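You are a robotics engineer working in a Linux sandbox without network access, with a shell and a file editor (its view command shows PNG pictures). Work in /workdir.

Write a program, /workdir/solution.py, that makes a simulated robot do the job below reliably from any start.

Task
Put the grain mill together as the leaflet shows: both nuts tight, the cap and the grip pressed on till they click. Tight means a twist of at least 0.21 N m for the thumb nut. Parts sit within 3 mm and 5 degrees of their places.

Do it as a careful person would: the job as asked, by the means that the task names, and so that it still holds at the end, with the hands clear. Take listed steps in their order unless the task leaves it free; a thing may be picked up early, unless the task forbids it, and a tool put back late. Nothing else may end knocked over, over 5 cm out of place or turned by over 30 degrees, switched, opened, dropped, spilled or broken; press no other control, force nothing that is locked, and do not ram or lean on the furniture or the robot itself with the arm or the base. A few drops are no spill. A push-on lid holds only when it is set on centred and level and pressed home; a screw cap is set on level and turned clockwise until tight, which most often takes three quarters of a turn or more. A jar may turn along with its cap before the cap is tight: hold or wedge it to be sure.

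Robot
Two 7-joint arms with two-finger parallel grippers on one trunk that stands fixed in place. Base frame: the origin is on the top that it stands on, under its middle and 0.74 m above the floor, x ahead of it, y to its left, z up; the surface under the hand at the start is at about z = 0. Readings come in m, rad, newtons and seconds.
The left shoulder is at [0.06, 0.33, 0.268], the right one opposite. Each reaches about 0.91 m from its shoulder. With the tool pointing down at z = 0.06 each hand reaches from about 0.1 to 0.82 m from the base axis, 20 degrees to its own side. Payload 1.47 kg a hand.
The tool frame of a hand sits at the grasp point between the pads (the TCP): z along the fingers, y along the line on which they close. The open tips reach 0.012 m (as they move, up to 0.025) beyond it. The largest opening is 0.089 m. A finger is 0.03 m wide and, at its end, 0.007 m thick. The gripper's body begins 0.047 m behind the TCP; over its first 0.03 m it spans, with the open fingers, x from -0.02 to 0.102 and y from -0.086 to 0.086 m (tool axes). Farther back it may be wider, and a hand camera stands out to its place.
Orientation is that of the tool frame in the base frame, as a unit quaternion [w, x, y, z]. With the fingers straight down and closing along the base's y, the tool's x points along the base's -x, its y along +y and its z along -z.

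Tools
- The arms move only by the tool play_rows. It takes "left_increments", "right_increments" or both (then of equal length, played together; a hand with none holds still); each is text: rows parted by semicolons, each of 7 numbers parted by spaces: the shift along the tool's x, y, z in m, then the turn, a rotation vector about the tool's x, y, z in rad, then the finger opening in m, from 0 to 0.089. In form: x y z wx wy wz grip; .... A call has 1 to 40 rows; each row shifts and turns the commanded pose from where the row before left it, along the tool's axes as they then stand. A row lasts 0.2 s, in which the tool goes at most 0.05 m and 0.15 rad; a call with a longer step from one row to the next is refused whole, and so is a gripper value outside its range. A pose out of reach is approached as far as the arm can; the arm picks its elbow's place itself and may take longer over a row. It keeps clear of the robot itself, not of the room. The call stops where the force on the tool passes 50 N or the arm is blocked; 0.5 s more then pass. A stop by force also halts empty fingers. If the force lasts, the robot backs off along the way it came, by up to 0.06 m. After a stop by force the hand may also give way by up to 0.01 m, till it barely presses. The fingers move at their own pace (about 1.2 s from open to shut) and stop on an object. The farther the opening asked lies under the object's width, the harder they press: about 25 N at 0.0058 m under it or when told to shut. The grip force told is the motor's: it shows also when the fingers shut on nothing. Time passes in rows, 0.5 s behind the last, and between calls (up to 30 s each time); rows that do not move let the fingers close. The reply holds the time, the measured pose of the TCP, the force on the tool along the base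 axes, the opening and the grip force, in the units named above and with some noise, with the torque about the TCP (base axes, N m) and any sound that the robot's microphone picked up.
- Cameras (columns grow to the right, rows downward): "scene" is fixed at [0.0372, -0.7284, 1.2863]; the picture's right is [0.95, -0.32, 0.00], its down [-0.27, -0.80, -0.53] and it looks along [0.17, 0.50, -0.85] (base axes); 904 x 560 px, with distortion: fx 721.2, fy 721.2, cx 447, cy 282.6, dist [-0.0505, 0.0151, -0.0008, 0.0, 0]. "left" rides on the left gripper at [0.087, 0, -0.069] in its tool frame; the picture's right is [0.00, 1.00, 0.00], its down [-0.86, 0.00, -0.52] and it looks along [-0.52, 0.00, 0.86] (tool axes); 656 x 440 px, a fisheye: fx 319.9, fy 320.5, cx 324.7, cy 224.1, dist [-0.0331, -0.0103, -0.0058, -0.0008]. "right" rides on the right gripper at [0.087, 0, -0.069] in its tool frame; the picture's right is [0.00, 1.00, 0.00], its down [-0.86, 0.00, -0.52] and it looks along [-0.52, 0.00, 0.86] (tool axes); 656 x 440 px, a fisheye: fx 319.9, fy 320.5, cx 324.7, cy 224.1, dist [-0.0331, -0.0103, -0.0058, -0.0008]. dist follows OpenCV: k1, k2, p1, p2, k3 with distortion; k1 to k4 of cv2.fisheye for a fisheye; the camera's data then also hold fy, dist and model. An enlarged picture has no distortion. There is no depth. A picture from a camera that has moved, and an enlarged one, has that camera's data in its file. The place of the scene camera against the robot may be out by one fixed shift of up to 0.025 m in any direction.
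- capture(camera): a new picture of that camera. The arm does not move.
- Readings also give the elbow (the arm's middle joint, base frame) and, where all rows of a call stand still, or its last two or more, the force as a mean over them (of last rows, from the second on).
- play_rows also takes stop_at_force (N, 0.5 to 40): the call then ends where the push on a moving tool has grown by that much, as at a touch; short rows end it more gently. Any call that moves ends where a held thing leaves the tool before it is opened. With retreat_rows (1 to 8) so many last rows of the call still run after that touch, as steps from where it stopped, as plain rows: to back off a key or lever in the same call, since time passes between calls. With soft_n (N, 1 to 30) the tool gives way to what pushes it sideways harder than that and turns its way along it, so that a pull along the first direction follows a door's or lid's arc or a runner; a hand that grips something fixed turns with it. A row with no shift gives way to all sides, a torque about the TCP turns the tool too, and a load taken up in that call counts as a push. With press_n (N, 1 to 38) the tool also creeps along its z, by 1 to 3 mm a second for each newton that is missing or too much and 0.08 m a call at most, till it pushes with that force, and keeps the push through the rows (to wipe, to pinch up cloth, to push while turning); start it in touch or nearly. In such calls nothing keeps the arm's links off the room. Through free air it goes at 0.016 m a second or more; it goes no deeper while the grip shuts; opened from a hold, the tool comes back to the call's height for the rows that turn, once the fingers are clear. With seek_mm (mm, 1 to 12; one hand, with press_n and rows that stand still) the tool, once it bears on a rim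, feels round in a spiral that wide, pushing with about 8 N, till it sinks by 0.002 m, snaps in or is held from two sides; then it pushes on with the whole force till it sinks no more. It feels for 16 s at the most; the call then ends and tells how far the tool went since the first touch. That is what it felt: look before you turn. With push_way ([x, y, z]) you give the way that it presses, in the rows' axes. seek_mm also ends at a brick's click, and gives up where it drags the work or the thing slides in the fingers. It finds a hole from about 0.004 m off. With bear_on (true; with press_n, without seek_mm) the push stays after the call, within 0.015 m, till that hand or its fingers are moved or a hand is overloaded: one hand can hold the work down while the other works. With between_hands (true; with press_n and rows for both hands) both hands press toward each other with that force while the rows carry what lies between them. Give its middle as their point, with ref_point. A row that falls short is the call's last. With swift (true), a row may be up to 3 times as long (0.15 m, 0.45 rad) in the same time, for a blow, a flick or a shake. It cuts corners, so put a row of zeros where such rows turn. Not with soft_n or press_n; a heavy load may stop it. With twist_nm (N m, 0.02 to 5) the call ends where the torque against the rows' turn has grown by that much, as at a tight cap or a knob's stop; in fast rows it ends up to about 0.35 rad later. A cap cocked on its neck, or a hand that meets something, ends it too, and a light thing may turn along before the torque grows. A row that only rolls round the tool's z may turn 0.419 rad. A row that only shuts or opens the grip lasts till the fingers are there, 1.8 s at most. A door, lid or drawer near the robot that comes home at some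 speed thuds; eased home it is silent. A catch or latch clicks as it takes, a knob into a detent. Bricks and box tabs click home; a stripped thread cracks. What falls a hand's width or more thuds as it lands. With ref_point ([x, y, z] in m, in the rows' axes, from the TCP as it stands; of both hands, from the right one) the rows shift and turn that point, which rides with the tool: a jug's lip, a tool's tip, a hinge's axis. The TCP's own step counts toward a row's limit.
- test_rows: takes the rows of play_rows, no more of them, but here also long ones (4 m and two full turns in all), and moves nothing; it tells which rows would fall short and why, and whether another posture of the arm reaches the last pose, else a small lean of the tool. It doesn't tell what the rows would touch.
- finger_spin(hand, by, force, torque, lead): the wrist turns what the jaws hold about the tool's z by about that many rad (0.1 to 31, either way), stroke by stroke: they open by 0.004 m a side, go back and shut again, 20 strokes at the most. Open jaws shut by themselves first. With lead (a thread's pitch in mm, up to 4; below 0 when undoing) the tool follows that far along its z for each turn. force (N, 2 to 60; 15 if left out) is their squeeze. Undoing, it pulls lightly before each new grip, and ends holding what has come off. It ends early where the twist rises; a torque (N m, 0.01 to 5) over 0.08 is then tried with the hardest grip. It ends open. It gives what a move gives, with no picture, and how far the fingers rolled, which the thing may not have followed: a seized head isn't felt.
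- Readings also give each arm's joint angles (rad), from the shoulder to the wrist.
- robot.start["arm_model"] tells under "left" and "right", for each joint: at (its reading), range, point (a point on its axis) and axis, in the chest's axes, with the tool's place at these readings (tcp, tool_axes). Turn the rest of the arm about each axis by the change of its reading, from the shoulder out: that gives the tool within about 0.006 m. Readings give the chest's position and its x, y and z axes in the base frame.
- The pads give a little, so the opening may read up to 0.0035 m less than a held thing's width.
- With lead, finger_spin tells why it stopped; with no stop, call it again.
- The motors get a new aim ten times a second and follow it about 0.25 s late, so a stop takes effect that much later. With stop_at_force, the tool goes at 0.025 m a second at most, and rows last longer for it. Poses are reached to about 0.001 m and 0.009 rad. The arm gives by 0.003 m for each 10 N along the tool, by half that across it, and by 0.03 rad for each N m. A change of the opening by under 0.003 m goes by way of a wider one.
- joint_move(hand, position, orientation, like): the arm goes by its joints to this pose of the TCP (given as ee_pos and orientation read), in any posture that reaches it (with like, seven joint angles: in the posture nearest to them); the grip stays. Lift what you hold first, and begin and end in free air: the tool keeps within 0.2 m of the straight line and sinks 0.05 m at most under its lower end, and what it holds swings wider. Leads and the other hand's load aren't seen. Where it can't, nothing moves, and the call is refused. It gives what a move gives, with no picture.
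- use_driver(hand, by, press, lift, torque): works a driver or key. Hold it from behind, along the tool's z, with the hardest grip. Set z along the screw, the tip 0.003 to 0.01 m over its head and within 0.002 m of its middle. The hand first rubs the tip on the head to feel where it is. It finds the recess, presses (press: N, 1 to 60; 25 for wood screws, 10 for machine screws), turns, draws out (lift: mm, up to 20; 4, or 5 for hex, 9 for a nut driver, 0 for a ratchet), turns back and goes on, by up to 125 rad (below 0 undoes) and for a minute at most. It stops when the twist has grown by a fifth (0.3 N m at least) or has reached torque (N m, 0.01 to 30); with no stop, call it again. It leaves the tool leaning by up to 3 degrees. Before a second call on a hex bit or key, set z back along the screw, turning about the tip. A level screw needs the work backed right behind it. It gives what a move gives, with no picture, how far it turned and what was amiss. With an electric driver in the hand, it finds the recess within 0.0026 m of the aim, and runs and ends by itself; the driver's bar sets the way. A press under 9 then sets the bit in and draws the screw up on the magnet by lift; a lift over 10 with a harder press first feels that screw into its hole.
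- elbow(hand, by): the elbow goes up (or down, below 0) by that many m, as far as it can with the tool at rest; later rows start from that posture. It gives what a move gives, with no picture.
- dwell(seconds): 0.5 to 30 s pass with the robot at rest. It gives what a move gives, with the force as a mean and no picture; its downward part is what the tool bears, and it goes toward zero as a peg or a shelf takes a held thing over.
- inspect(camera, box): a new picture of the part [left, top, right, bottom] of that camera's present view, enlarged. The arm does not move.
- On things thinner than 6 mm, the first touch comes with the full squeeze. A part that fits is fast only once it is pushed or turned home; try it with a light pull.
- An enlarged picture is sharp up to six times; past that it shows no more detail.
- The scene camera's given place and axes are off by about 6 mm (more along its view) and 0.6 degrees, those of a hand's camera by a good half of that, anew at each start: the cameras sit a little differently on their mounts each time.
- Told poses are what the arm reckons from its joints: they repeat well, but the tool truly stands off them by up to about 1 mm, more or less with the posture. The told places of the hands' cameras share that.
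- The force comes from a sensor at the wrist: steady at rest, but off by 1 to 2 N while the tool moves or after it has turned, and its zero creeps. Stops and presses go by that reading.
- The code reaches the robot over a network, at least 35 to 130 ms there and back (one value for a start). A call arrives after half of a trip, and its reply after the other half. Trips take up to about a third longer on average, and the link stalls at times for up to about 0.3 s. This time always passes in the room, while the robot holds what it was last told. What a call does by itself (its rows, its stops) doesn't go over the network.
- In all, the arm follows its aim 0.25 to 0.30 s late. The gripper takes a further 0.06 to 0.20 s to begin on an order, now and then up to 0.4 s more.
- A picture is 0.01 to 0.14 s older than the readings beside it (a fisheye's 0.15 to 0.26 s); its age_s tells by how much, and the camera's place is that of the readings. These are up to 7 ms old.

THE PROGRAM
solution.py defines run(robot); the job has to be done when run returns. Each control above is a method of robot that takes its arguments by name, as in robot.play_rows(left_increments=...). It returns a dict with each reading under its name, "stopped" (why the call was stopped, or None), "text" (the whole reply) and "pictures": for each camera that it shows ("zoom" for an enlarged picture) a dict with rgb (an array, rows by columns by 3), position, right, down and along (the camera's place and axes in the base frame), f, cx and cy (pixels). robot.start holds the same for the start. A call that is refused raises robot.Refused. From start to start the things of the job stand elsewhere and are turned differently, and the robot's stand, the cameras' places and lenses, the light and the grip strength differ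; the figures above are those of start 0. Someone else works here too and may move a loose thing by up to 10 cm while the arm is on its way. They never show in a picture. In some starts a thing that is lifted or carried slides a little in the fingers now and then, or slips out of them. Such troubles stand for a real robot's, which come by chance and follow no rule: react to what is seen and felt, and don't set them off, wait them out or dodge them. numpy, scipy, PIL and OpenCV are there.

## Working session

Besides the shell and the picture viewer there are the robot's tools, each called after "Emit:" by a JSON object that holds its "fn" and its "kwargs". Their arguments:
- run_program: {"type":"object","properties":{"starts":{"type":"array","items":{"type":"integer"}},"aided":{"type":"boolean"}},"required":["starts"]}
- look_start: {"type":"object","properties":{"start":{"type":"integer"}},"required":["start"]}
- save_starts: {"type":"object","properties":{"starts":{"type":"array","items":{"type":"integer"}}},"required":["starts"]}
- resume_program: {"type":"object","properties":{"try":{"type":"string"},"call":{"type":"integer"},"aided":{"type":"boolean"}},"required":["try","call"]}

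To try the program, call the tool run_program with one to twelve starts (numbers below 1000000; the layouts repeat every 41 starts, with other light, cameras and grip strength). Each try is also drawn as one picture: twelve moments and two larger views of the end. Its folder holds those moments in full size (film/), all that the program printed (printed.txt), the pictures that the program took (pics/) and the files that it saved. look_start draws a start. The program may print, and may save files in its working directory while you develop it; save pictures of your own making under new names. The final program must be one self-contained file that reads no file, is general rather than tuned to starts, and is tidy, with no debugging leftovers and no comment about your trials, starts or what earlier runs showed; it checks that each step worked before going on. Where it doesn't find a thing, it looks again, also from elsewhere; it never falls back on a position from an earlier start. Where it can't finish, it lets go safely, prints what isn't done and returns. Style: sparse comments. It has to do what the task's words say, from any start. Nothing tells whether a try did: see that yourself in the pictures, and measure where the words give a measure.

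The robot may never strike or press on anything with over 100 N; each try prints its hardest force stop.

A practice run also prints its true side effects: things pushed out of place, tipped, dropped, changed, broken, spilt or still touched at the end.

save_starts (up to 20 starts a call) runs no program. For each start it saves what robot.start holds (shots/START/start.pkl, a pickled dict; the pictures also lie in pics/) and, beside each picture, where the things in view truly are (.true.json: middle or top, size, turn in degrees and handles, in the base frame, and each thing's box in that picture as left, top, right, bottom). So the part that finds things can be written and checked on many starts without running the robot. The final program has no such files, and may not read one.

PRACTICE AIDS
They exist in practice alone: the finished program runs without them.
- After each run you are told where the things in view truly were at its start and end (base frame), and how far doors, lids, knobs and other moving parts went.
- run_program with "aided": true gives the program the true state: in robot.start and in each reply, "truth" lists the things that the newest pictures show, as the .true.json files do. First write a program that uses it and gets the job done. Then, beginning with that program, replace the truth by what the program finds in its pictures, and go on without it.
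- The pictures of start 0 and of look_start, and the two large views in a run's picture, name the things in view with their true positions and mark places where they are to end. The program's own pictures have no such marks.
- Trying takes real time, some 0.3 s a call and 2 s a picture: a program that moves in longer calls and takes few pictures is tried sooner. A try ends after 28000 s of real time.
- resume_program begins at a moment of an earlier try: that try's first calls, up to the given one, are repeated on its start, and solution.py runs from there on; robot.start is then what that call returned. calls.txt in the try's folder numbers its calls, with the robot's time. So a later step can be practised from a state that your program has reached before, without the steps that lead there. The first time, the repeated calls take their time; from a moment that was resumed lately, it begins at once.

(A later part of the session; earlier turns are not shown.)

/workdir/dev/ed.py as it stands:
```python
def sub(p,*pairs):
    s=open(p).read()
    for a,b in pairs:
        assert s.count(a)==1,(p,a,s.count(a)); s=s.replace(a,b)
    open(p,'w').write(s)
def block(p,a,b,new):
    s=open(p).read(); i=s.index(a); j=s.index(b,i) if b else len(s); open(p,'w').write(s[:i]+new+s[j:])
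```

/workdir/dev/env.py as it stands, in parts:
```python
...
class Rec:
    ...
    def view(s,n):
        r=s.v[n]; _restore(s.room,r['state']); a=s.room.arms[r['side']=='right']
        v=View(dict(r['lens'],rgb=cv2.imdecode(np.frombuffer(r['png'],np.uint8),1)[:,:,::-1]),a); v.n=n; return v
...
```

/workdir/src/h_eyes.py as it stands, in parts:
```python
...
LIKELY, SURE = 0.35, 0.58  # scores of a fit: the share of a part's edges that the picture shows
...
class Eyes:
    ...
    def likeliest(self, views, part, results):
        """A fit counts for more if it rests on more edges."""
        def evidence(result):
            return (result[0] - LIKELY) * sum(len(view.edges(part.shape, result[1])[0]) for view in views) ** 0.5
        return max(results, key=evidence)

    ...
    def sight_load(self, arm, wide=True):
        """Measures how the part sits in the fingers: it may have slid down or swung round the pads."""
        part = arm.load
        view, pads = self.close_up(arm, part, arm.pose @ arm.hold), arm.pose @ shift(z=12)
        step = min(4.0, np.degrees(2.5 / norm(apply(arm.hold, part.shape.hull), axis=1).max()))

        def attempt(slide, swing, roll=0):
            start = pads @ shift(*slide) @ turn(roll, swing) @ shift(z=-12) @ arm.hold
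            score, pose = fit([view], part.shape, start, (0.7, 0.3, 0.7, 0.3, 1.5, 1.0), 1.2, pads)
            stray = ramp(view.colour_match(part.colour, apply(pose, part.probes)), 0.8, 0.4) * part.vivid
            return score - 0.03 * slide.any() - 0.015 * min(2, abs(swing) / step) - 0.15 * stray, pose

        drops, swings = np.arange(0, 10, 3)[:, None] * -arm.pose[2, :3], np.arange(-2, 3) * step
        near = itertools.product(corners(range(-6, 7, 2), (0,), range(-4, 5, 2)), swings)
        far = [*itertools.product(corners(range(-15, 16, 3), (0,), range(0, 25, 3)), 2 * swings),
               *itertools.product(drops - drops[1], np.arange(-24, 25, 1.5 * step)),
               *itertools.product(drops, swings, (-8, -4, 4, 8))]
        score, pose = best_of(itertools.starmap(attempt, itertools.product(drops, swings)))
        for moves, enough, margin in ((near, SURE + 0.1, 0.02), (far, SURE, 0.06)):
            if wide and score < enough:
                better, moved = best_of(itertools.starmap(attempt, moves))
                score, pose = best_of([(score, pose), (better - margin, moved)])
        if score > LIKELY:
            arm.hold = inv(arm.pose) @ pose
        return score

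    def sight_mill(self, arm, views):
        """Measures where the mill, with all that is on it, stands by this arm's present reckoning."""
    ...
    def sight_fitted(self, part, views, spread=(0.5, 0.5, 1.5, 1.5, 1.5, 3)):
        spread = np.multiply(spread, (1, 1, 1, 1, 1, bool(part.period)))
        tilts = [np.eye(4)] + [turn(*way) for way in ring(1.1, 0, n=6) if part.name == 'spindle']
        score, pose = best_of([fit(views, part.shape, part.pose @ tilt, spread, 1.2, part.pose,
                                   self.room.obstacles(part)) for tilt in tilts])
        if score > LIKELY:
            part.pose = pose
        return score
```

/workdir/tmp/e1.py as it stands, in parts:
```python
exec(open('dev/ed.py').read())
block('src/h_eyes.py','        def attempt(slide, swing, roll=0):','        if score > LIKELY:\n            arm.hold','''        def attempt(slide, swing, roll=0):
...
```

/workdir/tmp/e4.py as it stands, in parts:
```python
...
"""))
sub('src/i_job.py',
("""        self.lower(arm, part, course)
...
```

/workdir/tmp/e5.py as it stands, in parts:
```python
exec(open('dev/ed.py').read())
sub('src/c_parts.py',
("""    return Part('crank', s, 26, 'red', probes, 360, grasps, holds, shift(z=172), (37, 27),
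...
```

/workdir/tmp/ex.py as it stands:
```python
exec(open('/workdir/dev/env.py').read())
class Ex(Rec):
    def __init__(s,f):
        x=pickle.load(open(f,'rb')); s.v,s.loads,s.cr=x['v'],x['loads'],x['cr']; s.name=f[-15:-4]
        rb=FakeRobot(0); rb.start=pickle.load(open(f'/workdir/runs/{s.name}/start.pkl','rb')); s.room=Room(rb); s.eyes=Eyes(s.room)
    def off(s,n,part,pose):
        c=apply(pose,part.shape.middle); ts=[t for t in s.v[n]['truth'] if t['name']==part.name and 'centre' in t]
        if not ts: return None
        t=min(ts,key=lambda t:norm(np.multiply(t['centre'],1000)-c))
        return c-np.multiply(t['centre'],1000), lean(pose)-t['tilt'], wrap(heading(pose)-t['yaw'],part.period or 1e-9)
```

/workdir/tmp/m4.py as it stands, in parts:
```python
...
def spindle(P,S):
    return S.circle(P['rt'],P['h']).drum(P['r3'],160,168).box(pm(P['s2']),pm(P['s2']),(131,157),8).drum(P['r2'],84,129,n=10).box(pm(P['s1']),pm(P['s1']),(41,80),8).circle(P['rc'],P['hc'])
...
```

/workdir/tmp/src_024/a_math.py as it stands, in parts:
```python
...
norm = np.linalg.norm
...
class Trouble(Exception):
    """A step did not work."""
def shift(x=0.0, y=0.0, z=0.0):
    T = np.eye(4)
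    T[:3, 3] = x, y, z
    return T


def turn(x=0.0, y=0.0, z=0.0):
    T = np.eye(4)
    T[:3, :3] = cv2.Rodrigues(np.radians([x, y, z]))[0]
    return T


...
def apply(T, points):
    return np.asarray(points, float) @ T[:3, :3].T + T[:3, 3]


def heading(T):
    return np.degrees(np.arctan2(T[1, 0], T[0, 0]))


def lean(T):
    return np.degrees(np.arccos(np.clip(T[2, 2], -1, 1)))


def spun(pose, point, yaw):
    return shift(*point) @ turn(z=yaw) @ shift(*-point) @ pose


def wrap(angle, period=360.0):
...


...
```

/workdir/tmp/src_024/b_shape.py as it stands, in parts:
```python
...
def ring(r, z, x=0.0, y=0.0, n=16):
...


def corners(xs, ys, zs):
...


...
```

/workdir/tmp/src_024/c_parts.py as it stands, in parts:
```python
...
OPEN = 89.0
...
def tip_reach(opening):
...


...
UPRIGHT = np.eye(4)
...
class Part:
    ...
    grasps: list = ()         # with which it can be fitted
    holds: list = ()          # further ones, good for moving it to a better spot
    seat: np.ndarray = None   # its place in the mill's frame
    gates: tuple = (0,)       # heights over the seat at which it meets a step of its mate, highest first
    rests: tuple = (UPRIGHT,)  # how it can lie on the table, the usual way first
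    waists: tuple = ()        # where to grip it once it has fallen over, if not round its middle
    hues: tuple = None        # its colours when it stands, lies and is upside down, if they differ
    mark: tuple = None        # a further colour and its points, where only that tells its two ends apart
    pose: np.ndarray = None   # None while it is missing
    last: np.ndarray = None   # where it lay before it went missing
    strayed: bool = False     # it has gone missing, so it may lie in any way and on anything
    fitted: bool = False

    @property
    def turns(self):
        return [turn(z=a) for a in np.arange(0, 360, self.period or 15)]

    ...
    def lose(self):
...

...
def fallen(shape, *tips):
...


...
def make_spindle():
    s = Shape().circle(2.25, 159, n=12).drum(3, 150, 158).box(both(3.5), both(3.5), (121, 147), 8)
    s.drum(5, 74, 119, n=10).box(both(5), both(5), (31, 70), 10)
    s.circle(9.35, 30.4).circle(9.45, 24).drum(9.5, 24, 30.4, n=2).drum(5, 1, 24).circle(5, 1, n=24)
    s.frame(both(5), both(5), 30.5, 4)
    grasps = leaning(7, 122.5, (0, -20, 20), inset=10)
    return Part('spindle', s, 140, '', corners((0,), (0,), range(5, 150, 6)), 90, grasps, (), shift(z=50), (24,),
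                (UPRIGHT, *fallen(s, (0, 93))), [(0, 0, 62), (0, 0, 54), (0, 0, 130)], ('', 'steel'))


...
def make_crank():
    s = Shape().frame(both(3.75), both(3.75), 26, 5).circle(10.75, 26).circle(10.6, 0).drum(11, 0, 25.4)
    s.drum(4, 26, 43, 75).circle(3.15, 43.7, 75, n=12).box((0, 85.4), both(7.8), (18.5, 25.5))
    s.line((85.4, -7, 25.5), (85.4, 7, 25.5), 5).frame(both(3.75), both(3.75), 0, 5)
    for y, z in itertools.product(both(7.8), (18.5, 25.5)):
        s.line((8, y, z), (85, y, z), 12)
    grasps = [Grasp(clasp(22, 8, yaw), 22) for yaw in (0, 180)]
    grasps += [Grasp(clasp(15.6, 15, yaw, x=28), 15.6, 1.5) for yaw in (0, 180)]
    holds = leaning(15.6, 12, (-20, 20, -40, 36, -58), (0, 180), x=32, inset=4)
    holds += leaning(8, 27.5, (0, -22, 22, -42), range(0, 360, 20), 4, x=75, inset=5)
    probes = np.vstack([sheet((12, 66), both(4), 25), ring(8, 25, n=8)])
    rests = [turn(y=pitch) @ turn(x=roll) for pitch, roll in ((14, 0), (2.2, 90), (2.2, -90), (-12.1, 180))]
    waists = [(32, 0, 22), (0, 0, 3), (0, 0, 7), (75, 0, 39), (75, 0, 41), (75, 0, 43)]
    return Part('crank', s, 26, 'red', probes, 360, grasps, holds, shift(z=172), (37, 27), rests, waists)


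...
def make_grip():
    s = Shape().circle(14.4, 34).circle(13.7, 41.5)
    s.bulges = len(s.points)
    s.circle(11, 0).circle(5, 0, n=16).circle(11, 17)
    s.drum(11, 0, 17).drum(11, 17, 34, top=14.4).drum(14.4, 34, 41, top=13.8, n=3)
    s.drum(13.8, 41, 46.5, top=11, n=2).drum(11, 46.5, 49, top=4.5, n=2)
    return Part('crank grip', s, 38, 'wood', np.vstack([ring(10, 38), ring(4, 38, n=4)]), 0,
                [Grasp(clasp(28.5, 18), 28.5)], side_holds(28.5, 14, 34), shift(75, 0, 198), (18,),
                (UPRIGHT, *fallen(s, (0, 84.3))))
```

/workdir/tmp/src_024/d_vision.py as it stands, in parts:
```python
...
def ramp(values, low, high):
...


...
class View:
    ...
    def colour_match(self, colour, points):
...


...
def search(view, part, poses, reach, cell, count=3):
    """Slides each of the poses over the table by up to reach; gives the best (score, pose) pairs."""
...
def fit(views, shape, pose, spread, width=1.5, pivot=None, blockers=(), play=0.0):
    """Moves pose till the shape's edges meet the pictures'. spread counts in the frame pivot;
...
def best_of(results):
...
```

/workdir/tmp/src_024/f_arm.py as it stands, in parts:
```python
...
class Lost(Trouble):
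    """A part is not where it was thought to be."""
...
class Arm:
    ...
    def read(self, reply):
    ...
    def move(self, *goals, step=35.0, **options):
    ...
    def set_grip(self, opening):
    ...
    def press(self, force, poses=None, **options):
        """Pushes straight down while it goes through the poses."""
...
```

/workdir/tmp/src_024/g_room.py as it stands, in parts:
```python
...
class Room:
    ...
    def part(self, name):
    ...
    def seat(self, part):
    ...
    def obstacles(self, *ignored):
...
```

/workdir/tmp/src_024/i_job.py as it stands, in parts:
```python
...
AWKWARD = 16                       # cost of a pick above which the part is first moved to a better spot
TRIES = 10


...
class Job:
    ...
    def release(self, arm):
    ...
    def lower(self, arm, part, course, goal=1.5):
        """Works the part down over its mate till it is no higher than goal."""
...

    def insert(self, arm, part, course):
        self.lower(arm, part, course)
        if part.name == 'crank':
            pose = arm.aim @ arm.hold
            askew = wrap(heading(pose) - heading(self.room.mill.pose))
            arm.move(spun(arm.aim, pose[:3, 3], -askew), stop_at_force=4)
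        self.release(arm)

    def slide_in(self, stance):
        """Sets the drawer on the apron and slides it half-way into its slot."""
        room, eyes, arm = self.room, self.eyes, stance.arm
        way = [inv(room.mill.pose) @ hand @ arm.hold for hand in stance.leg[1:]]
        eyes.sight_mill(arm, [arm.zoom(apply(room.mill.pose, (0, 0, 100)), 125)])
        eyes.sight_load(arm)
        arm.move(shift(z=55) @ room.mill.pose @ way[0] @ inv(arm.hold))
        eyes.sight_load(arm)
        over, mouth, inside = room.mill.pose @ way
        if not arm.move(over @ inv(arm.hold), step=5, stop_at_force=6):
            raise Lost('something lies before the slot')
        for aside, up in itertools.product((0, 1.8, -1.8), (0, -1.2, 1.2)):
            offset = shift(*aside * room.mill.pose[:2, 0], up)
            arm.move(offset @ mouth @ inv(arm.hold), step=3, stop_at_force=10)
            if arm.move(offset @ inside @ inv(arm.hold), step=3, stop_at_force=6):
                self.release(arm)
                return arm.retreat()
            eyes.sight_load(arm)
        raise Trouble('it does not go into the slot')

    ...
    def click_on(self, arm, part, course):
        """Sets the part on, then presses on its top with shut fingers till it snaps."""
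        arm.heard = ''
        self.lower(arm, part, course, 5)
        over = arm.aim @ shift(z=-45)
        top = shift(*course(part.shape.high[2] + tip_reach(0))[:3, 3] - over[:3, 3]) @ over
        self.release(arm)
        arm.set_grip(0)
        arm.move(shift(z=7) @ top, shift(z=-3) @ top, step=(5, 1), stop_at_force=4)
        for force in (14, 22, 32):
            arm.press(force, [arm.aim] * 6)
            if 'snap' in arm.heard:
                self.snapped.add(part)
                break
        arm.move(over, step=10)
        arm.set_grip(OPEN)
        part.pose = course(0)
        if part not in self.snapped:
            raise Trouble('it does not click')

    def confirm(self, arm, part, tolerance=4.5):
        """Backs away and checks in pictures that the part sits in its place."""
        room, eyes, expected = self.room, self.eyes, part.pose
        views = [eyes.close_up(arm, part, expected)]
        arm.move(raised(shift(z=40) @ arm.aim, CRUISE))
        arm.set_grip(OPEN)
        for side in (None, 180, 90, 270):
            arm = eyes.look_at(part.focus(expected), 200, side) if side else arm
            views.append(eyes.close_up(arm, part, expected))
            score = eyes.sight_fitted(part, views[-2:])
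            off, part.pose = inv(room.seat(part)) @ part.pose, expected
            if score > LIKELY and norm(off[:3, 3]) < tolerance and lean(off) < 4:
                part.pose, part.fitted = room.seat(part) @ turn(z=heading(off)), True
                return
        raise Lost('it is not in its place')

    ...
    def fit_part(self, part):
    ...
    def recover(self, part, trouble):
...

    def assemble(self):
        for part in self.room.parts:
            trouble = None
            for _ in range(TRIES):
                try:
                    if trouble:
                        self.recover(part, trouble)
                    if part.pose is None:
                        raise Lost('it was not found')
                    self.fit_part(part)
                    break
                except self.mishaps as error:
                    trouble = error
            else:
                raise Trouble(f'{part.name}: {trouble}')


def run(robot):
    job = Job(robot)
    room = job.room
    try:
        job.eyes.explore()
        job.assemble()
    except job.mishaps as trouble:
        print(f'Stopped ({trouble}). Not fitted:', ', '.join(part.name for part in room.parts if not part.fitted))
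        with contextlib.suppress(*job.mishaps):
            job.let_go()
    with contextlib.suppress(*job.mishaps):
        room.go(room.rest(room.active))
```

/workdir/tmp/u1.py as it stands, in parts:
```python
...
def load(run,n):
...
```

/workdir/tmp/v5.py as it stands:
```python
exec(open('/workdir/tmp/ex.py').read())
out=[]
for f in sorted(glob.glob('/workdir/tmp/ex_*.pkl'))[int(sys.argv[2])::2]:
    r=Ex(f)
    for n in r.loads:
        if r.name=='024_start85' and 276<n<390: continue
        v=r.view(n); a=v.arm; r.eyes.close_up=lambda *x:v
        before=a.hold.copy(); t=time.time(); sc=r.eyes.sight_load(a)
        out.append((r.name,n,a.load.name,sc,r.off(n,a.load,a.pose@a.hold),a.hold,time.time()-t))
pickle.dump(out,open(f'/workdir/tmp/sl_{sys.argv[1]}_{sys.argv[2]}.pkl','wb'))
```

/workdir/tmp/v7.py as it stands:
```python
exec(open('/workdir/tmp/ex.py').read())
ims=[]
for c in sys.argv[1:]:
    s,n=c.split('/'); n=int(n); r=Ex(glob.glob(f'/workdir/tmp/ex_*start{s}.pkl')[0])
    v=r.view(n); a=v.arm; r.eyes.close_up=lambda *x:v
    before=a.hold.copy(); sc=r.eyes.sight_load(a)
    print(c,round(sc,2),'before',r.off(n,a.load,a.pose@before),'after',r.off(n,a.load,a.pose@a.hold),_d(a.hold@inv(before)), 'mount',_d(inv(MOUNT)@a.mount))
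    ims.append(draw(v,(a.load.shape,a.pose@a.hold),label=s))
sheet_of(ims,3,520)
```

```bash
cd /workdir && sed -i 's/itertools.product(drops - drops\[1\], /itertools.product(drops, /' src/h_eyes.py; export OMP_NUM_THREADS=1 OPENBLAS_NUM_THREADS=1; time (python tmp/v5.py new 0 & python tmp/v5.py new 1; wait); python tmp/v6.py new; python - <<'E'
import pickle,numpy as np
np.set_printoptions(precision=1,suppress=True)
L=lambda tag:sum((pickle.load(open(f'/workdir/tmp/sl_{tag}_{k}.pkl','rb')) for k in (0,1)),[])
for a,b in zip(L('old'),L('new')):
    if a[4] and np.linalg.norm(a[4][0]-b[4][0])>0.8: print(a[:3],round(a[3],2),a[4][0],round(a[4][1],1),'->',round(b[3],2),b[4][0],round(b[4][1],1),round(b[6],1))
E
```

```text
== new 1002 time 524
meal drawer   n61 score min 0.56 p10 0.65 med 0.74 | err med 1.0 max 2.3 | lean med 0.3 max 1.9
bearing bush  n91 score min 0.65 p10 0.80 med 0.89 | err med 1.1 max 2.1 | lean med 0.3 max 1.2
thumb nut     n128 score min 0.76 p10 0.83 med 0.89 | err med 0.9 max 2.6 | lean med 0.3 max 1.6
bed stone     n62 score min 0.80 p10 0.86 med 0.91 | err med 0.8 max 1.9 | lean med 0.2 max 0.6
spindle       n50 score min 0.72 p10 0.80 med 0.85 | err med 1.0 max 2.1 | lean med 0.2 max 0.8
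runner stone  n54 score min 0.74 p10 0.77 med 0.83 | err med 1.0 max 2.3 | lean med 0.2 max 0.5
feed worm     n53 score min 0.68 p10 0.86 med 0.93 | err med 1.3 max 3.5 | lean med 0.2 max 7.7
stone case    n54 score min 0.73 p10 0.80 med 0.87 | err med 1.2 max 2.9 | lean med 0.3 max 1.1
grain hopper  n58 score min 0.73 p10 0.75 med 0.83 | err med 0.9 max 2.0 | lean med 0.3 max 0.6
pillar        n103 score min 0.37 p10 0.80 med 0.87 | err med 1.0 max 2.4 | lean med 0.3 max 0.7
bridge bar    n61 score min 0.61 p10 0.73 med 0.81 | err med 1.0 max 1.7 | lean med 0.3 max 1.0
crank         n77 score min 0.44 p10 0.64 med 0.71 | err med 1.3 max 9.2 | lean med 0.8 max 2.7
spindle cap   n62 score min 0.63 p10 0.67 med 0.72 | err med 1.3 max 3.6 | lean med 0.6 max 3.6
crank grip    n88 score min 0.39 p10 0.62 med 0.69 | err med 1.1 max 19.6 | lean med 0.4 max 14.8
   022_start50 661 crank 0.83 [-0.1 -2.4 -8.9] -2.6 1.9
   023_start53 686 crank 0.76 [-1.2 -0.5 -3.4] -1.1 0.5
   023_start59 379 pillar 0.51 [ 0.7  0.8 -1.2] 0.6 -0.0
   023_start59 381 pillar 0.37 [ 0.4 -1.1 -1.4] -0.0 0.0
   024_start84 717 crank 0.5 [-0.6  0.5 -0.6] -1.0 0.3
   024_start88 338 feed worm 0.94 [ 3.4 -0.2 -0.7] 0.2 0.1
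   024_start88 341 feed worm 0.92 [ 3.1 -0.1 -0.9] 0.0 -0.1
   023_start56 95 crank 0.69 [-1.7  3.3 -2.3] -0.1 -0.9
   023_start58 762 spindle cap 0.72 [2.7 2.4 0.6] 1.5 0.0
   023_start60 105 crank 0.44 [ 0.   1.  -0.4] -0.8 0.2
   024_start85 427 feed worm 0.87 [ 1.2  0.  -2.3] -172.3 0.7
   024_start85 872 crank grip 0.39 [ 10.1 -15.6  -6.3] -14.8 -0.0
   024_start85 2550 crank grip 0.56 [1.3 0.3 2.8] 1.6 0.0
   024_start91 646 crank 0.72 [-0.1  1.5 -4.7] -2.1 -1.9
('022_start41', 96, 'meal drawer') 0.53 [-5.6 -0.  -0. ] 0.2 -> 0.56 [-0.8 -0.1  0.1] 0.5 10.1
('022_start41', 98, 'meal drawer') 0.58 [-4.2 -0.1 -0.9] 0.1 -> 0.62 [ 0.7 -0.1 -0.7] 0.3 1.8
('022_start46', 622, 'crank') 0.66 [ 0.6  1.6 -1.1] -0.9 -> 0.66 [0.6 0.1 2.1] 1.8 2.6
('022_start48', 428, 'thumb nut') 0.65 [-1.2  1.7  0. ] 1.6 -> 0.8 [ 0.  -0.1  0.4] 0.3 2.4
('022_start48', 657, 'crank') 0.52 [-0.4 -0.5 -3. ] 3.0 -> 0.6 [-0.4  0.7  0.3] -0.1 2.7
('022_start50', 661, 'crank') 0.64 [ 0.2  0.1 -2.2] -2.4 -> 0.83 [-0.1 -2.4 -8.9] -2.6 1.9
('023_start53', 686, 'crank') 0.78 [-0.5 -0.1 -0.8] -1.2 -> 0.76 [-1.2 -0.5 -3.4] -1.1 0.1
('023_start53', 727, 'spindle cap') 0.62 [-0.4 -0.3 -0.6] 2.8 -> 0.63 [-0.7 -2.5 -0.2] 2.0 2.0
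('023_start59', 131, 'meal drawer') 0.62 [-0.7 -0.2 -1.2] 0.2 -> 0.65 [ 0.8 -0.3 -1.1] 0.2 2.4
('024_start82', 106, 'meal drawer') 0.55 [-4.9  0.1 -0.5] 0.1 -> 0.56 [-0.3  0.2 -0.4] 0.2 7.1
('024_start82', 108, 'meal drawer') 0.55 [-4.9  0.3 -0.3] 0.3 -> 0.58 [ 0.1  0.3 -0.1] 0.4 1.6
('024_start82', 706, 'crank') 0.66 [-0.1  0.1 -0.8] -1.7 -> 0.64 [-0.2  0.2  0.4] -0.1 2.4
('024_start84', 197, 'meal drawer') 0.6 [-4.7  0.6 -0.2] 0.2 -> 0.8 [-0.1  0.6 -0.2] 0.2 2.4
('024_start84', 199, 'meal drawer') 0.68 [-3.7 -0.6  0.2] 0.2 -> 0.85 [ 0.9 -0.5  0.2] 0.2 2.6
('024_start86', 142, 'meal drawer') 0.59 [-5.6 -0.1 -0.4] 0.5 -> 0.63 [-0.7 -0.2 -0.3] 0.4 2.4
('024_start86', 144, 'meal drawer') 0.61 [-4.6  0.3 -0.7] 0.4 -> 0.65 [ 0.3  0.2 -0.5] 0.4 1.8
('024_start88', 385, 'grain hopper') 0.58 [-0.5 -1.5  1.8] -1.2 -> 0.74 [-1.1 -0.8  0.1] -0.4 1.9
('024_start88', 388, 'grain hopper') 0.6 [ 0.1 -0.5  0. ] -1.5 -> 0.76 [-0.3  0.3 -1.5] -0.6 1.9
('024_start88', 483, 'thumb nut') 0.61 [ 1.7 -0.   1. ] 3.3 -> 0.76 [ 0.5 -0.1  0.2] 0.2 2.4
('023_start52', 381, 'grain hopper') 0.54 [-0.7 -0.7  0.3] -0.9 -> 0.73 [-1.  -0.4 -1.1] -0.3 2.2
('023_start54', 326, 'grain hopper') 0.54 [ 0.2 -0.2 -0.8] -0.8 -> 0.74 [ 0.2 -0.3  0.4] -0.3 1.8
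('023_start56', 95, 'crank') 0.68 [ 0.7 -0.4  0.6] -1.0 -> 0.69 [-1.7  3.3 -2.3] -0.1 1.6
('023_start58', 185, 'meal drawer') 0.67 [-1.2  0.2 -0.9] -0.5 -> 0.69 [ 0.2  0.2 -0.7] -0.3 1.7
('023_start58', 762, 'spindle cap') 0.66 [ 0.1  0.3 -0.9] 3.0 -> 0.72 [2.7 2.4 0.6] 1.5 2.4
('023_start60', 105, 'crank') 0.44 [ 4.1  3.9 -4.3] -2.1 -> 0.44 [ 0.   1.  -0.4] -0.8 8.0
('024_start85', 276, 'feed worm') 0.59 [  9.4   1.6 -14.9] 17.4 -> 0.86 [-1.  -0.3 -2.5] 0.2 2.0
('024_start85', 424, 'feed worm') 0.62 [ 1.5 -0.5 -0.4] -176.7 -> 0.87 [ 2.6 -0.1 -1.3] -179.7 2.0
('024_start85', 470, 'grain hopper') 0.68 [-0.2 -0.7 -0.9] -0.3 -> 0.8 [-1.3 -0.6 -1.3] -0.2 1.7
('024_start87', 163, 'bearing bush') 0.67 [-1.9  0.7 -0.7] 1.2 -> 0.72 [-1.2  0.5 -0. ] 0.9 2.5
('024_start89', 663, 'crank') 0.5 [-0.2 -1.1 -3.6] 2.1 -> 0.57 [-0.2  0.2 -0.3] -1.0 11.1
('024_start89', 666, 'crank') 0.61 [ 0.4 -1.8 -3.3] -1.7 -> 0.63 [ 0.3 -0.7 -1.5] -1.5 2.8
('024_start91', 646, 'crank') 0.72 [ 0.5  1.4 -6.4] -4.7 -> 0.72 [-0.1  1.5 -4.7] -2.1 0.1
('024_start91', 724, 'crank grip') 0.64 [-0.3  0.6  0.3] -0.5 -> 0.64 [ 0.4 -0.7  2.2] 0.1 2.1
real	4m42.216s
user	8m59.281s
sys	0m0.702s
```

```bash
cd /workdir && python tmp/v7.py 50/661 53/686 58/762 53/727 56/95 91/724 | cut -c1-260
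```

```text
50/661 0.83 before (array([ 0.12,  1.9 , -4.28]), np.float64(-5.013564585045199), np.float64(1.169863620307126)) after (array([-0.15, -2.37, -8.9 ]), np.float64(-2.6036321681317887), np.float64(1.93191580176682)) [-5.32  0.1   3.96] [-0.06 -2.78 -1.08] mount [
53/686 0.76 before (array([-0.94,  0.13,  0.14]), np.float64(0.03363981047648856), np.float64(0.1986032139878091)) after (array([-1.16, -0.47, -3.35]), np.float64(-1.10193230871206), np.float64(0.500221769983284)) [-2.24  0.34  1.95] [ 0.02  1.12 -0.38] mount 
58/762 0.72 before (array([-0.13,  0.3 ,  1.26]), np.float64(0.17772223823441188), np.float64(7.194205317161602e-11)) after (array([2.66, 2.42, 0.57]), np.float64(1.4999437849985175), np.float64(3.4334144446472026e-10)) [ 3.79  0.08 -1.92] [-0.04 -1.62  0.43] 
53/727 0.63 before (array([-0.3 , -0.27, -0.4 ]), np.float64(0.11614597506906824), np.float64(-2.194897812102653e-10)) after (array([-0.74, -2.46, -0.23]), np.float64(1.9736888112762143), np.float64(9.404748565859362e-11)) [ 2.35  0.05 -1.81] [-0.   -1.86  0.0
56/95 0.69 before (array([ 1.  , -0.22,  1.08]), np.float64(-0.14969089527328094), np.float64(0.052546713167743064)) after (array([-1.69,  3.33, -2.35]), np.float64(-0.06240795953460143), np.float64(-0.8577507160208029)) [-3.91  0.    4.34] [-0.06 -0.16  0.88]
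91/724 0.64 before (array([-0.05, -0.01, -0.49]), np.float64(-0.6561300577509306), np.float64(-3.3055754491701803e-10)) after (array([ 0.41, -0.66,  2.18]), np.float64(0.06285235571869263), np.float64(1.6734039841819904e-10)) [ 1.02 -0.   -2.68] [ 0.24 -0.75  
```

View /workdir/tmp/a.png

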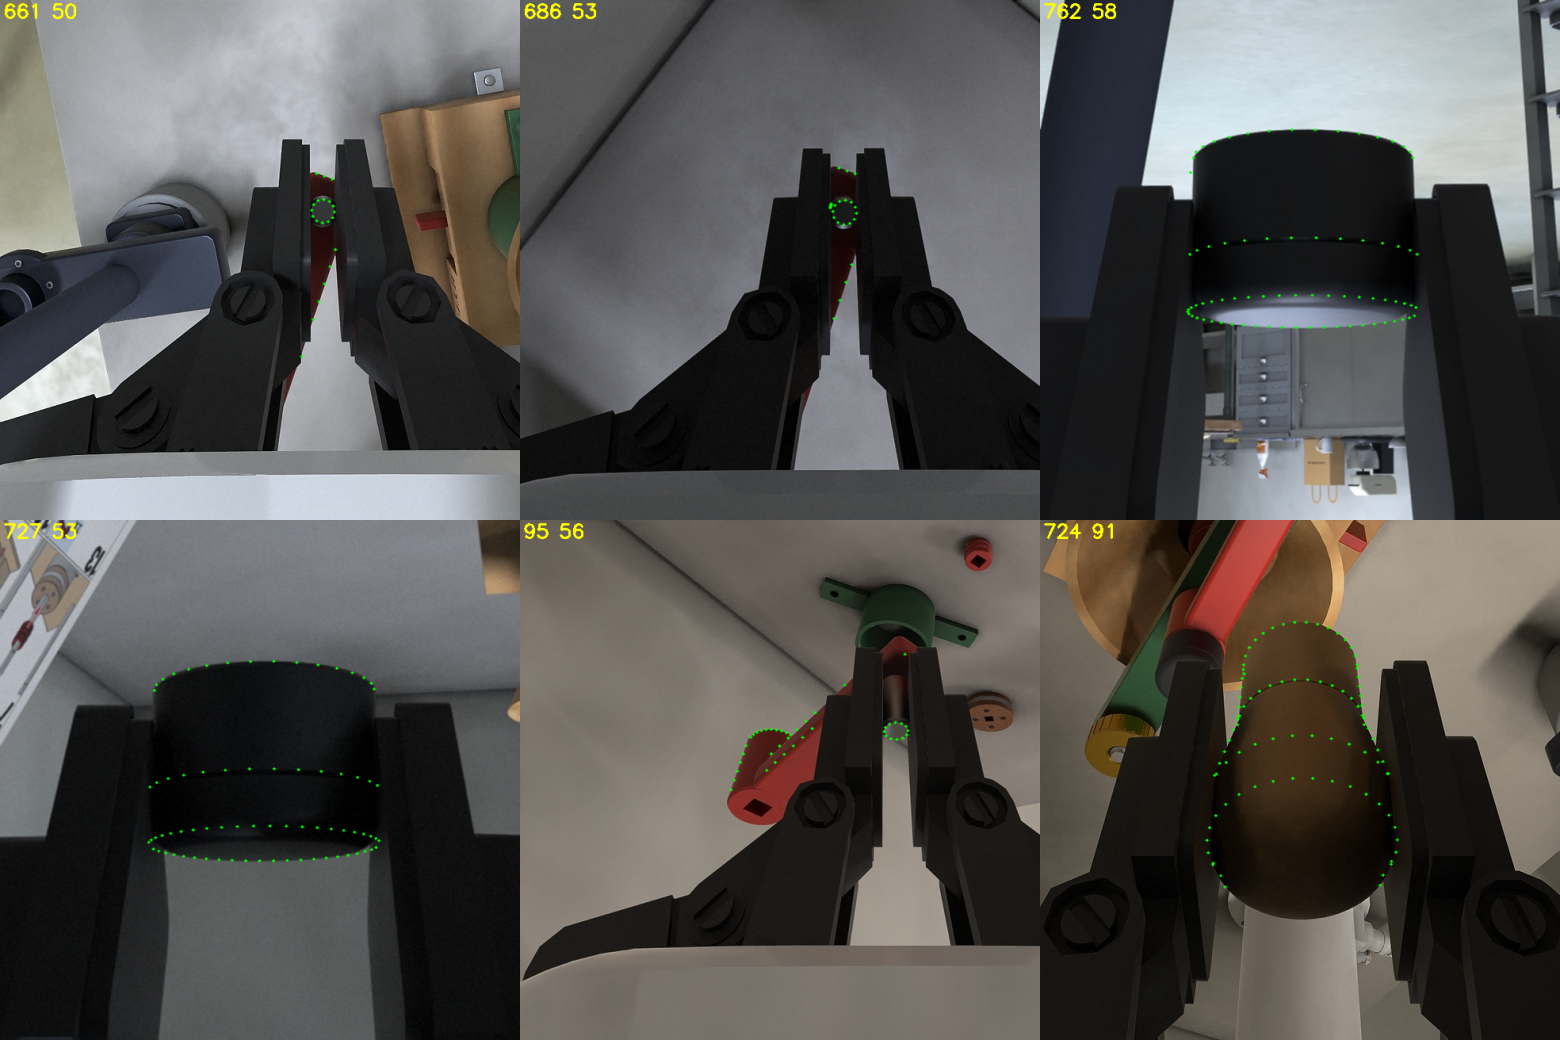

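```bash
cd /workdir && cat > tmp/e2.py <<'E'
exec(open('dev/ed.py').read())
sub('src/h_eyes.py',
('''            stray = ramp(view.colour_match(part.colour, apply(pose, part.probes)), 0.8, 0.4) * part.vivid
            return score - 0.03 * slide.any() - 0.015 * min(2, abs(swing) / step) - 0.15 * stray, pose
''','''            if part.vivid and norm(slide) > 7:
                score -= 0.2 * ramp(view.colour_match(part.colour, apply(pose, part.probes)), 0.8, 0.4)
            return score - 0.03 * slide.any() - 0.015 * min(2, abs(swing) / step), pose
'''),
('corners(range(-6, 7, 2), (0,), range(-4, 5, 2)), swings)','apply(turn(y=-45), corners(range(-6, 7, 2), (0,), (-2.5, 0, 2.5))), swings)'),
('((near, SURE + 0.1, 0.02), (far, SURE, 0.06))','((near, SURE + 0.08, 0.04), (far, SURE, 0.06))'),
('''        tilts = [np.eye(4)] + [turn(*way) for way in ring(1.1, 0, n=6) if part.name == 'spindle']
        score, pose = best_of([fit(views, part.shape, part.pose @ tilt, spread, 1.2, part.pose,
                                   self.room.obstacles(part)) for tilt in tilts])
''','''        results = [fit(views, part.shape, start, spread, 1.2, start, self.room.obstacles(part))
                   for start in part.pose @ part.plays]
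        score, pose = self.likeliest(views, part, results)
'''))
sub('src/c_parts.py',
('''    pose: np.ndarray = None   # None while''','''    plays: tuple = (UPRIGHT,)  # how it can still move once it is fitted
    pose: np.ndarray = None   # None while'''),
('''[(0, 0, 62), (0, 0, 54), (0, 0, 130)], ('', 'steel'))''','''[(0, 0, 62), (0, 0, 54), (0, 0, 130)], ('', 'steel'),
                plays=(UPRIGHT, *(turn(*way) for way in ring(1.1, 0, n=6))))'''),
('''    return Part('crank', s, 26, 'red', probes, 360, grasps, holds, shift(z=172), (37, 27), rests, waists)''',
'''    return Part('crank', s, 26, 'red', probes, 360, grasps, holds, shift(z=172), (37, 27), rests, waists,
                plays=[turn(z=yaw) @ turn(y=1.2) for yaw in np.arange(-45, 46, 1.5)])'''))
E
python tmp/e2.py; cat > tmp/v8.py <<'E'
exec(open('/workdir/tmp/ex.py').read())
for f in sorted(glob.glob('/workdir/tmp/ex_*.pkl'))[int(sys.argv[1])::2]:
    r=Ex(f); log=open(f'/workdir/runs/{r.name}/log.txt').read()
    for k,n in enumerate(r.cr):
        ns=[m for m in sorted(r.v) if m<=n and m not in r.loads][-(3 if k else 2):]
        views=[r.view(m) for m in ns]; c=r.room.part('crank'); t=time.time()
        if k: r.eyes.sight_mill(views[0].arm,views)
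        sc=r.eyes.sight_fitted(c,views,*([(0.3,0.3,0.3,0.7,0.7,2)] if k else []))
        old=re.search(rf'\[{n} \S+ sight_fitted crank (\S+)',log)[1]
        o=r.off(n,c,c.pose); print(r.name,n,old,f'{sc:.2f}',o[0].round(1),round(o[1],1),round(o[2],1),'lean',round(lean(c.pose),1),'hd',round(heading(c.pose),1),round(time.time()-t,1))
E
sed -i '1a import re' tmp/v8.py; export OMP_NUM_THREADS=1 OPENBLAS_NUM_THREADS=1; (python tmp/v8.py 0 > tmp/o0 & python tmp/v8.py 1 > tmp/o1; wait); cat tmp/o0 tmp/o1
```

```text
022_start46 629 0.59 0.60 [0.9 1.3 1.3] -1.1 0.1 lean 0.9 hd -89.9 1.8
022_start46 689 0.65 0.70 [1.1 1.5 0.1] -0.1 0.1 lean 1.9 hd -89.9 2.8
022_start48 667 0.65 0.65 [-0.2  0.9  1. ] 0.2 -0.2 lean 2.2 hd -90.2 2.6
022_start48 734 0.64 0.63 [-0.4  1.2 -0. ] -0.5 -0.3 lean 1.5 hd -90.3 3.1
022_start50 693 0.64 0.66 [-0.3 -0.7  1. ] -0.8 0.3 lean 1.2 hd -90.7 2.4
022_start50 739 0.59 0.67 [ 0.1  0.2 -0.7] -0.2 0.4 lean 1.8 hd -90.6 3.0
023_start44 747 0.61 0.64 [0.5 1.2 0.3] 0.2 -0.2 lean 2.2 hd -90.2 2.2
023_start44 828 0.37 0.53 [-0.7  0.4 -0.4] -0.4 0.5 lean 1.6 hd -89.5 2.4
023_start53 715 0.65 0.64 [ 0.4  1.3 -1.1] -0.2 0.9 lean 1.8 hd -91.1 1.9
023_start53 776 0.61 0.62 [-0.3  0.5 -0.2] -0.6 -0.3 lean 1.4 hd -91.3 2.6
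023_start55 749 0.71 0.71 [1.  1.3 0.5] 0.4 -0.4 lean 2.4 hd -93.4 1.7
023_start55 812 0.60 0.60 [ 0.8  0.7 -0.9] -0.7 -0.3 lean 1.3 hd -93.3 3.1
023_start57 632 0.71 0.70 [0.1 0.7 1.9] -1.3 0.2 lean 0.7 hd -89.8 1.6
023_start57 675 0.61 0.58 [ 0.5  1.2 -0.3] -0.4 0.2 lean 1.6 hd -89.8 2.8
023_start59 717 0.57 0.59 [-0.1  0.1  0.5] -0.6 0.2 lean 1.4 hd -90.8 2.1
023_start59 762 0.72 0.73 [0.9 0.1 0.2] -0.9 0.1 lean 1.1 hd -90.9 2.8
024_start82 736 0.59 0.64 [-0.5  0.2  1. ] -0.4 -0.2 lean 1.6 hd -90.2 2.1
024_start82 779 0.59 0.59 [0.3 0.4 0.2] -0.9 0.3 lean 1.1 hd -89.7 3.0
024_start84 728 0.66 0.66 [-0.   0.9  0.2] -0.3 -0.4 lean 1.7 hd -90.4 2.3
024_start84 772 0.69 0.70 [ 0.2  0.5 -0.5] -0.6 -0.2 lean 1.4 hd -90.2 2.8
024_start86 638 0.73 0.73 [ 1.1 -0.1  1.7] -1.1 0.6 lean 0.9 hd -90.4 2.1
024_start86 701 0.63 0.64 [-0.4  0.9 -0.6] -0.4 0.3 lean 1.6 hd -90.7 2.9
024_start88 725 0.63 0.75 [ 0.4 -0.3  2.1] -1.5 -0.3 lean 0.5 hd -90.3 2.0
024_start88 787 0.64 0.65 [ 1.  -0.3 -0.2] -0.5 0.3 lean 1.5 hd -90.7 2.2
022_start47 709 0.61 0.63 [-0.   0.1  0.8] -1.3 0.3 lean 0.7 hd -88.7 2.5
022_start47 789 0.67 0.66 [ 0.   0.2 -0.1] -0.4 -0.5 lean 1.6 hd -89.5 3.3
022_start49 669 0.58 0.61 [ 0.4  1.5 -2.3] 0.3 0.2 lean 2.3 hd -88.8 1.9
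022_start49 716 0.60 0.61 [ 0.6  2.2 -0.1] -0.4 0.3 lean 1.6 hd -88.7 2.8
022_start51 653 0.76 0.60 [0.4 0.2 1.3] -0.7 1.0 lean 1.3 hd -89.0 2.0
022_start51 716 0.58 0.64 [0.6 0.2 0.2] -0.7 0.3 lean 1.3 hd -89.7 2.3
023_start52 707 0.40 0.63 [-0.5  1.1  0.8] 0.1 -0.3 lean 2.1 hd -90.3 1.8
023_start52 772 0.47 0.68 [-0.6  0.  -0.4] -0.3 -0.3 lean 1.7 hd -90.3 2.3
023_start54 641 0.70 0.70 [-0.5 -0.7  1.8] -1.2 -0.5 lean 0.8 hd -89.5 1.6
023_start54 719 0.64 0.64 [ 0.7  0.5 -0.3] -1.1 0.1 lean 0.9 hd -88.9 2.3
023_start56 685 0.71 0.68 [ 0.6 -0.2  2. ] -1.5 0.2 lean 0.5 hd -87.8 2.1
023_start56 763 0.74 0.75 [-0.7  0.9  0.3] -1.2 0.2 lean 0.8 hd -87.8 2.1
023_start58 750 0.59 0.63 [ 0.8 -0.5  1. ] -0.7 -0.1 lean 1.3 hd -90.1 1.5
023_start58 828 0.57 0.59 [ 0.6 -0.5 -0.1] -0.7 -0.2 lean 1.3 hd -90.2 2.3
023_start60 774 0.69 0.67 [-0.5  0.7  1.6] -1.1 0.1 lean 0.9 hd -90.9 1.6
023_start60 819 0.58 0.58 [-0.7  0.5  0.1] -1.0 0.1 lean 1.0 hd -90.9 2.2
024_start83 773 0.59 0.58 [-0.4  1.4 -1.1] -0.4 -0.6 lean 1.6 hd -89.6 1.9
024_start83 819 0.53 0.54 [0.1 0.6 0.2] -0.7 -0.6 lean 1.3 hd -89.6 2.9
024_start85 785 0.43 0.64 [-0.4  0.6  0.2] -0.2 -0.3 lean 1.8 hd -93.3 2.6
024_start85 867 0.32 0.66 [ 0.4  0.4 -1.9] -0.1 -0.5 lean 1.9 hd -94.5 3.3
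024_start85 1014 0.21 0.74 [ 0.5  0.4 -1.6] -0.6 -0.3 lean 0.4 hd -111.3 2.2
024_start85 2552 0.28 0.61 [-0.6  0.5 -0.2] -0.2 -0.4 lean 0.8 hd -111.4 2.4
024_start87 653 0.71 0.69 [-0.4 -0.3  2.2] -1.6 0.0 lean 0.4 hd -90.0 1.7
024_start87 715 0.57 0.61 [ 0.2 -0.2 -0.3] -0.4 0.2 lean 1.6 hd -89.8 2.8
024_start89 674 0.61 0.61 [-0.2 -0.1  0.8] -0.3 -0.3 lean 1.7 hd -90.3 1.7
024_start89 741 0.58 0.61 [-0.2 -0.5 -0.7] -0.2 -0.8 lean 1.8 hd -90.8 2.2
024_start91 680 0.54 0.64 [ 0.1  1.9 -1.7] -0.5 -0.8 lean 2.5 hd -87.8 1.8
024_start91 726 0.44 0.70 [0.  1.  0.2] -0.2 -0.4 lean 1.8 hd -87.4 2.5
```

```bash
cd /workdir && python - <<'E'
import glob,re,collections,numpy as np
S=collections.defaultdict(list)
for d in sorted(glob.glob('runs/02[234]_*')):
    for m in re.finditer(r'\[(\d+) \S+ sight_fitted ([a-z ]+) (\d\.\d+)',open(d+'/log.txt').read()): S[m[2]].append((float(m[3]),d[-2:],m[1]))
for k,v in S.items(): print(k,len(v),np.median([x[0] for x in v]),sorted(v)[:5])
E
grep -h "sight_mill" runs/02[234]_*/log.txt | awk '{print int($4*10)/10}' | sort -n | uniq -c
```

```text
meal drawer 27 0.77 [(0.58, '55', '158'), (0.61, '90', '152'), (0.62, '88', '152'), (0.65, '48', '175'), (0.66, '53', '133')]
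bearing bush 25 0.88 [(0.61, '87', '170'), (0.65, '46', '157'), (0.69, '89', '204'), (0.78, '58', '230'), (0.8, '59', '182')]
bed stone 25 0.86 [(0.65, '55', '259'), (0.67, '54', '207'), (0.67, '89', '227'), (0.69, '57', '203'), (0.73, '48', '222')]
spindle 151 0.69 [(0.0, '44', '441'), (0.0, '46', '379'), (0.0, '46', '621'), (0.0, '47', '444'), (0.0, '47', '701')]
runner stone 25 0.74 [(0.65, '48', '270'), (0.66, '83', '241'), (0.67, '52', '277'), (0.69, '51', '230'), (0.69, '87', '239')]
feed worm 25 0.78 [(0.66, '85', '435'), (0.7, '84', '357'), (0.71, '48', '295'), (0.71, '89', '300'), (0.72, '53', '342')]
stone case 25 0.74 [(0.66, '83', '288'), (0.68, '44', '353'), (0.7, '82', '328'), (0.71, '50', '322'), (0.72, '52', '369')]
grain hopper 25 0.83 [(0.66, '89', '348'), (0.72, '46', '317'), (0.72, '82', '375'), (0.73, '86', '331'), (0.76, '84', '403')]
pillar 50 0.745 [(0.53, '53', '435'), (0.56, '55', '432'), (0.58, '44', '399'), (0.58, '44', '423'), (0.62, '85', '508')]
bridge bar 25 0.79 [(0.74, '89', '419'), (0.75, '82', '446'), (0.76, '51', '380'), (0.76, '56', '449'), (0.76, '83', '407')]
thumb nut 50 0.85 [(0.68, '51', '609'), (0.76, '53', '560'), (0.76, '60', '749'), (0.76, '84', '590'), (0.77, '51', '477')]
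crank 52 0.61 [(0.21, '85', '1014'), (0.28, '85', '2552'), (0.32, '85', '867'), (0.37, '44', '828'), (0.4, '52', '707')]
spindle cap 25 0.73 [(0.65, '91', '708'), (0.66, '51', '683'), (0.66, '84', '756'), (0.67, '53', '761'), (0.69, '82', '764')]
crank grip 24 0.64 [(0.38, '49', '732'), (0.57, '82', '792'), (0.57, '83', '832'), (0.59, '48', '747'), (0.59, '51', '729')]
      8 0
      7 0.4
     13 0.5
     56 0.6
    103 0.7
    166 0.8
     54 0.9
```

```bash
cd /workdir && cat > tmp/e3.py <<'E'
exec(open('dev/ed.py').read())
block('src/i_job.py','    def insert(self, arm, part, course):','    def slide_in(self','''    def square_up(self, arm, part):
        """Swings the crank to where the leaflet shows it: first a little past, for its play on the spindle."""
        if part.name not in ('crank', 'crank grip'):
            return
        mill, crank = self.room.mill.pose, self.room.part('crank')
        askew, before = wrap(heading(crank.pose) - heading(mill)), crank.pose
        if abs(askew) > 2:
            angles = [*np.linspace(0, askew + 3 * np.sign(askew), 15), askew]
            arm.move(*(spun(arm.aim, mill[:3, 3], -angle) for angle in angles), stop_at_force=6)
            crank.pose = spun(before, mill[:3, 3], -askew)

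    def insert(self, arm, part, course):
        self.lower(arm, part, course)
        self.square_up(arm, part)
        self.release(arm)

''')
block('src/i_job.py','        self.lower(arm, part, course, 5)','    def confirm(self','''        self.lower(arm, part, course, 5)
        self.square_up(arm, part)
        course, over = self.course(part, self.room.seat(part)), arm.aim @ shift(z=-45)
        top = shift(*course(part.shape.high[2] + tip_reach(0))[:3, 3] - over[:3, 3]) @ over
        self.release(arm)
        arm.set_grip(0)
        if arm.move(shift(z=7) @ top, shift(z=-6) @ top, step=(5, 1), stop_at_force=4):
            part.lose()
            raise Lost('it did not stay on')
        for force in (14, 22, 32):
            arm.press(force, [arm.aim] * 6)
            if 'snap' in arm.heard:
                self.snapped.add(part)
                break
        arm.move(over, step=10)
        arm.set_grip(OPEN)
        part.pose = course(0)
        if part not in self.snapped:
            raise Trouble('it does not click')

''')
block('src/i_job.py','    def assemble(self):','\n\ndef run(robot)','''    def assemble(self):
        for part in self.room.parts:
            trouble, tries, searches = None, 0, 0
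            while not part.fitted:
                if tries == TRIES or searches == SEARCHES:
                    raise Trouble(f'{part.name}: {trouble}')
                try:
                    if trouble:
                        self.recover(part, trouble)
                    if part.pose is None:
                        searches += bool(trouble)
                        raise Lost('it was not found')
                    self.fit_part(part)
                except self.mishaps as error:
                    trouble, tries = error, tries + 1
''')
sub('src/i_job.py',('TRIES = 10\n','TRIES, SEARCHES = 10, 2            # for each part\n'))
sub('src/c_parts.py',('''                (UPRIGHT, *fallen(s, (0, 84.3))))''','''                (UPRIGHT, *fallen(s, (0, 84.3))), plays=(UPRIGHT, *(shift(*way) for way in ring(2, 0, n=6))))'''))
E
python tmp/e3.py; grep -h -B1 "press_n': 14} True" runs/02[234]_*/log.txt | head -0; python - <<'E'
import glob,re
for d in sorted(glob.glob('runs/02[234]_*')):
    L=open(d+'/log.txt').read().split('\n')
    for i,l in enumerate(L):
        if "play" in l and "{'press_n': 14}" in l and ' . ' not in l:
            p=[x for x in L[i-3:i] if "  play" in x][-1]
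            print(d[-2:],re.search(r"(True|False) at.*err (\[.*?\])",p).groups(),end=' ')
    print()
E
```

```text
46 ('False', '[0.15 0.85 5.85]') 46 ('False', '[ 0.31 -1.26  3.22]') 
47 ('False', '[0.56 0.25 6.39]') 47 ('False', '[ 0.25 -0.86  3.11]') 
48 ('False', '[ 0.33 -0.59  5.86]') 48 ('False', '[ 0.32 -1.06  3.57]') 
49 ('False', '[ 0.62 -0.18  5.45]') 49 ('False', '[0.8  0.11 3.52]') 
50 ('False', '[0.49 0.76 6.08]') 50 ('False', '[ 0.53 -0.54  3.21]') 
51 ('False', '[0.13 0.1  5.99]') 51 ('False', '[ 0.28 -0.29  2.79]') 
44 ('False', '[-0.1   0.15  5.63]') 44 ('False', '[ 0.13 -0.63  2.24]') 
52 ('False', '[0.27 0.18 6.59]') 52 ('True', '[ 0.07 -1.26  1.55]') 
53 ('False', '[0.72 0.31 6.04]') 53 ('False', '[-0.36  1.12  2.74]') 
54 ('False', '[0.15 0.23 6.26]') 54 ('False', '[-0.75  0.17  3.2 ]') 
55 ('False', '[ 0.23 -0.93  5.99]') 55 ('False', '[-0.29  0.77  3.92]') 
56 ('False', '[0.64 0.21 6.27]') 56 ('True', '[-0.12  0.97  2.02]') 
57 ('False', '[ 0.95 -0.81  6.22]') 57 ('False', '[ 0.02 -1.3   3.07]') 
58 ('False', '[-0.2  1.3  6.1]') 58 ('False', '[0.7  0.07 2.13]') 
59 ('False', '[0.29 0.12 6.02]') 59 ('False', '[0.67 0.82 3.12]') 
60 ('False', '[ 0.26 -0.29  6.2 ]') 60 ('False', '[0.5  0.32 2.76]') 
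82 ('False', '[0.54 0.36 6.32]') 82 ('False', '[ 0.23 -0.25  2.59]') 
83 ('False', '[0.01 0.11 5.77]') 83 ('True', '[ 0.36 -0.79  2.07]') 
84 ('False', '[-0.01 -0.42  6.01]') 84 ('False', '[ 0.84 -0.2   4.05]') 
85 ('False', '[0.06 0.32 7.75]') 85 ('True', '[ 0.26 -0.06 -0.71]') 85 ('True', '[ 0.24  0.21 -0.04]') 85 ('True', '[ 0.24 -0.09  0.16]') 85 ('True', '[-0.32  0.28 -0.57]') 85 ('True', '[-0.22 -0.32  0.33]') 
86 ('False', '[ 0.04 -1.31  5.7 ]') 86 ('False', '[ 0.33 -0.77  4.01]') 
87 ('False', '[ 0.15 -0.6   5.55]') 87 ('False', '[ 0.42 -0.81  2.63]') 
88 ('False', '[0.47 0.18 6.01]') 88 ('False', '[-0.1  -0.65  4.23]') 
89 ('False', '[ 0.27 -0.27  6.04]') 89 ('False', '[ 0.39 -1.01  4.86]') 

91 ('False', '[0.53 0.8  6.46]') 91 ('True', '[-0.1  -0.87  2.2 ]') 
```

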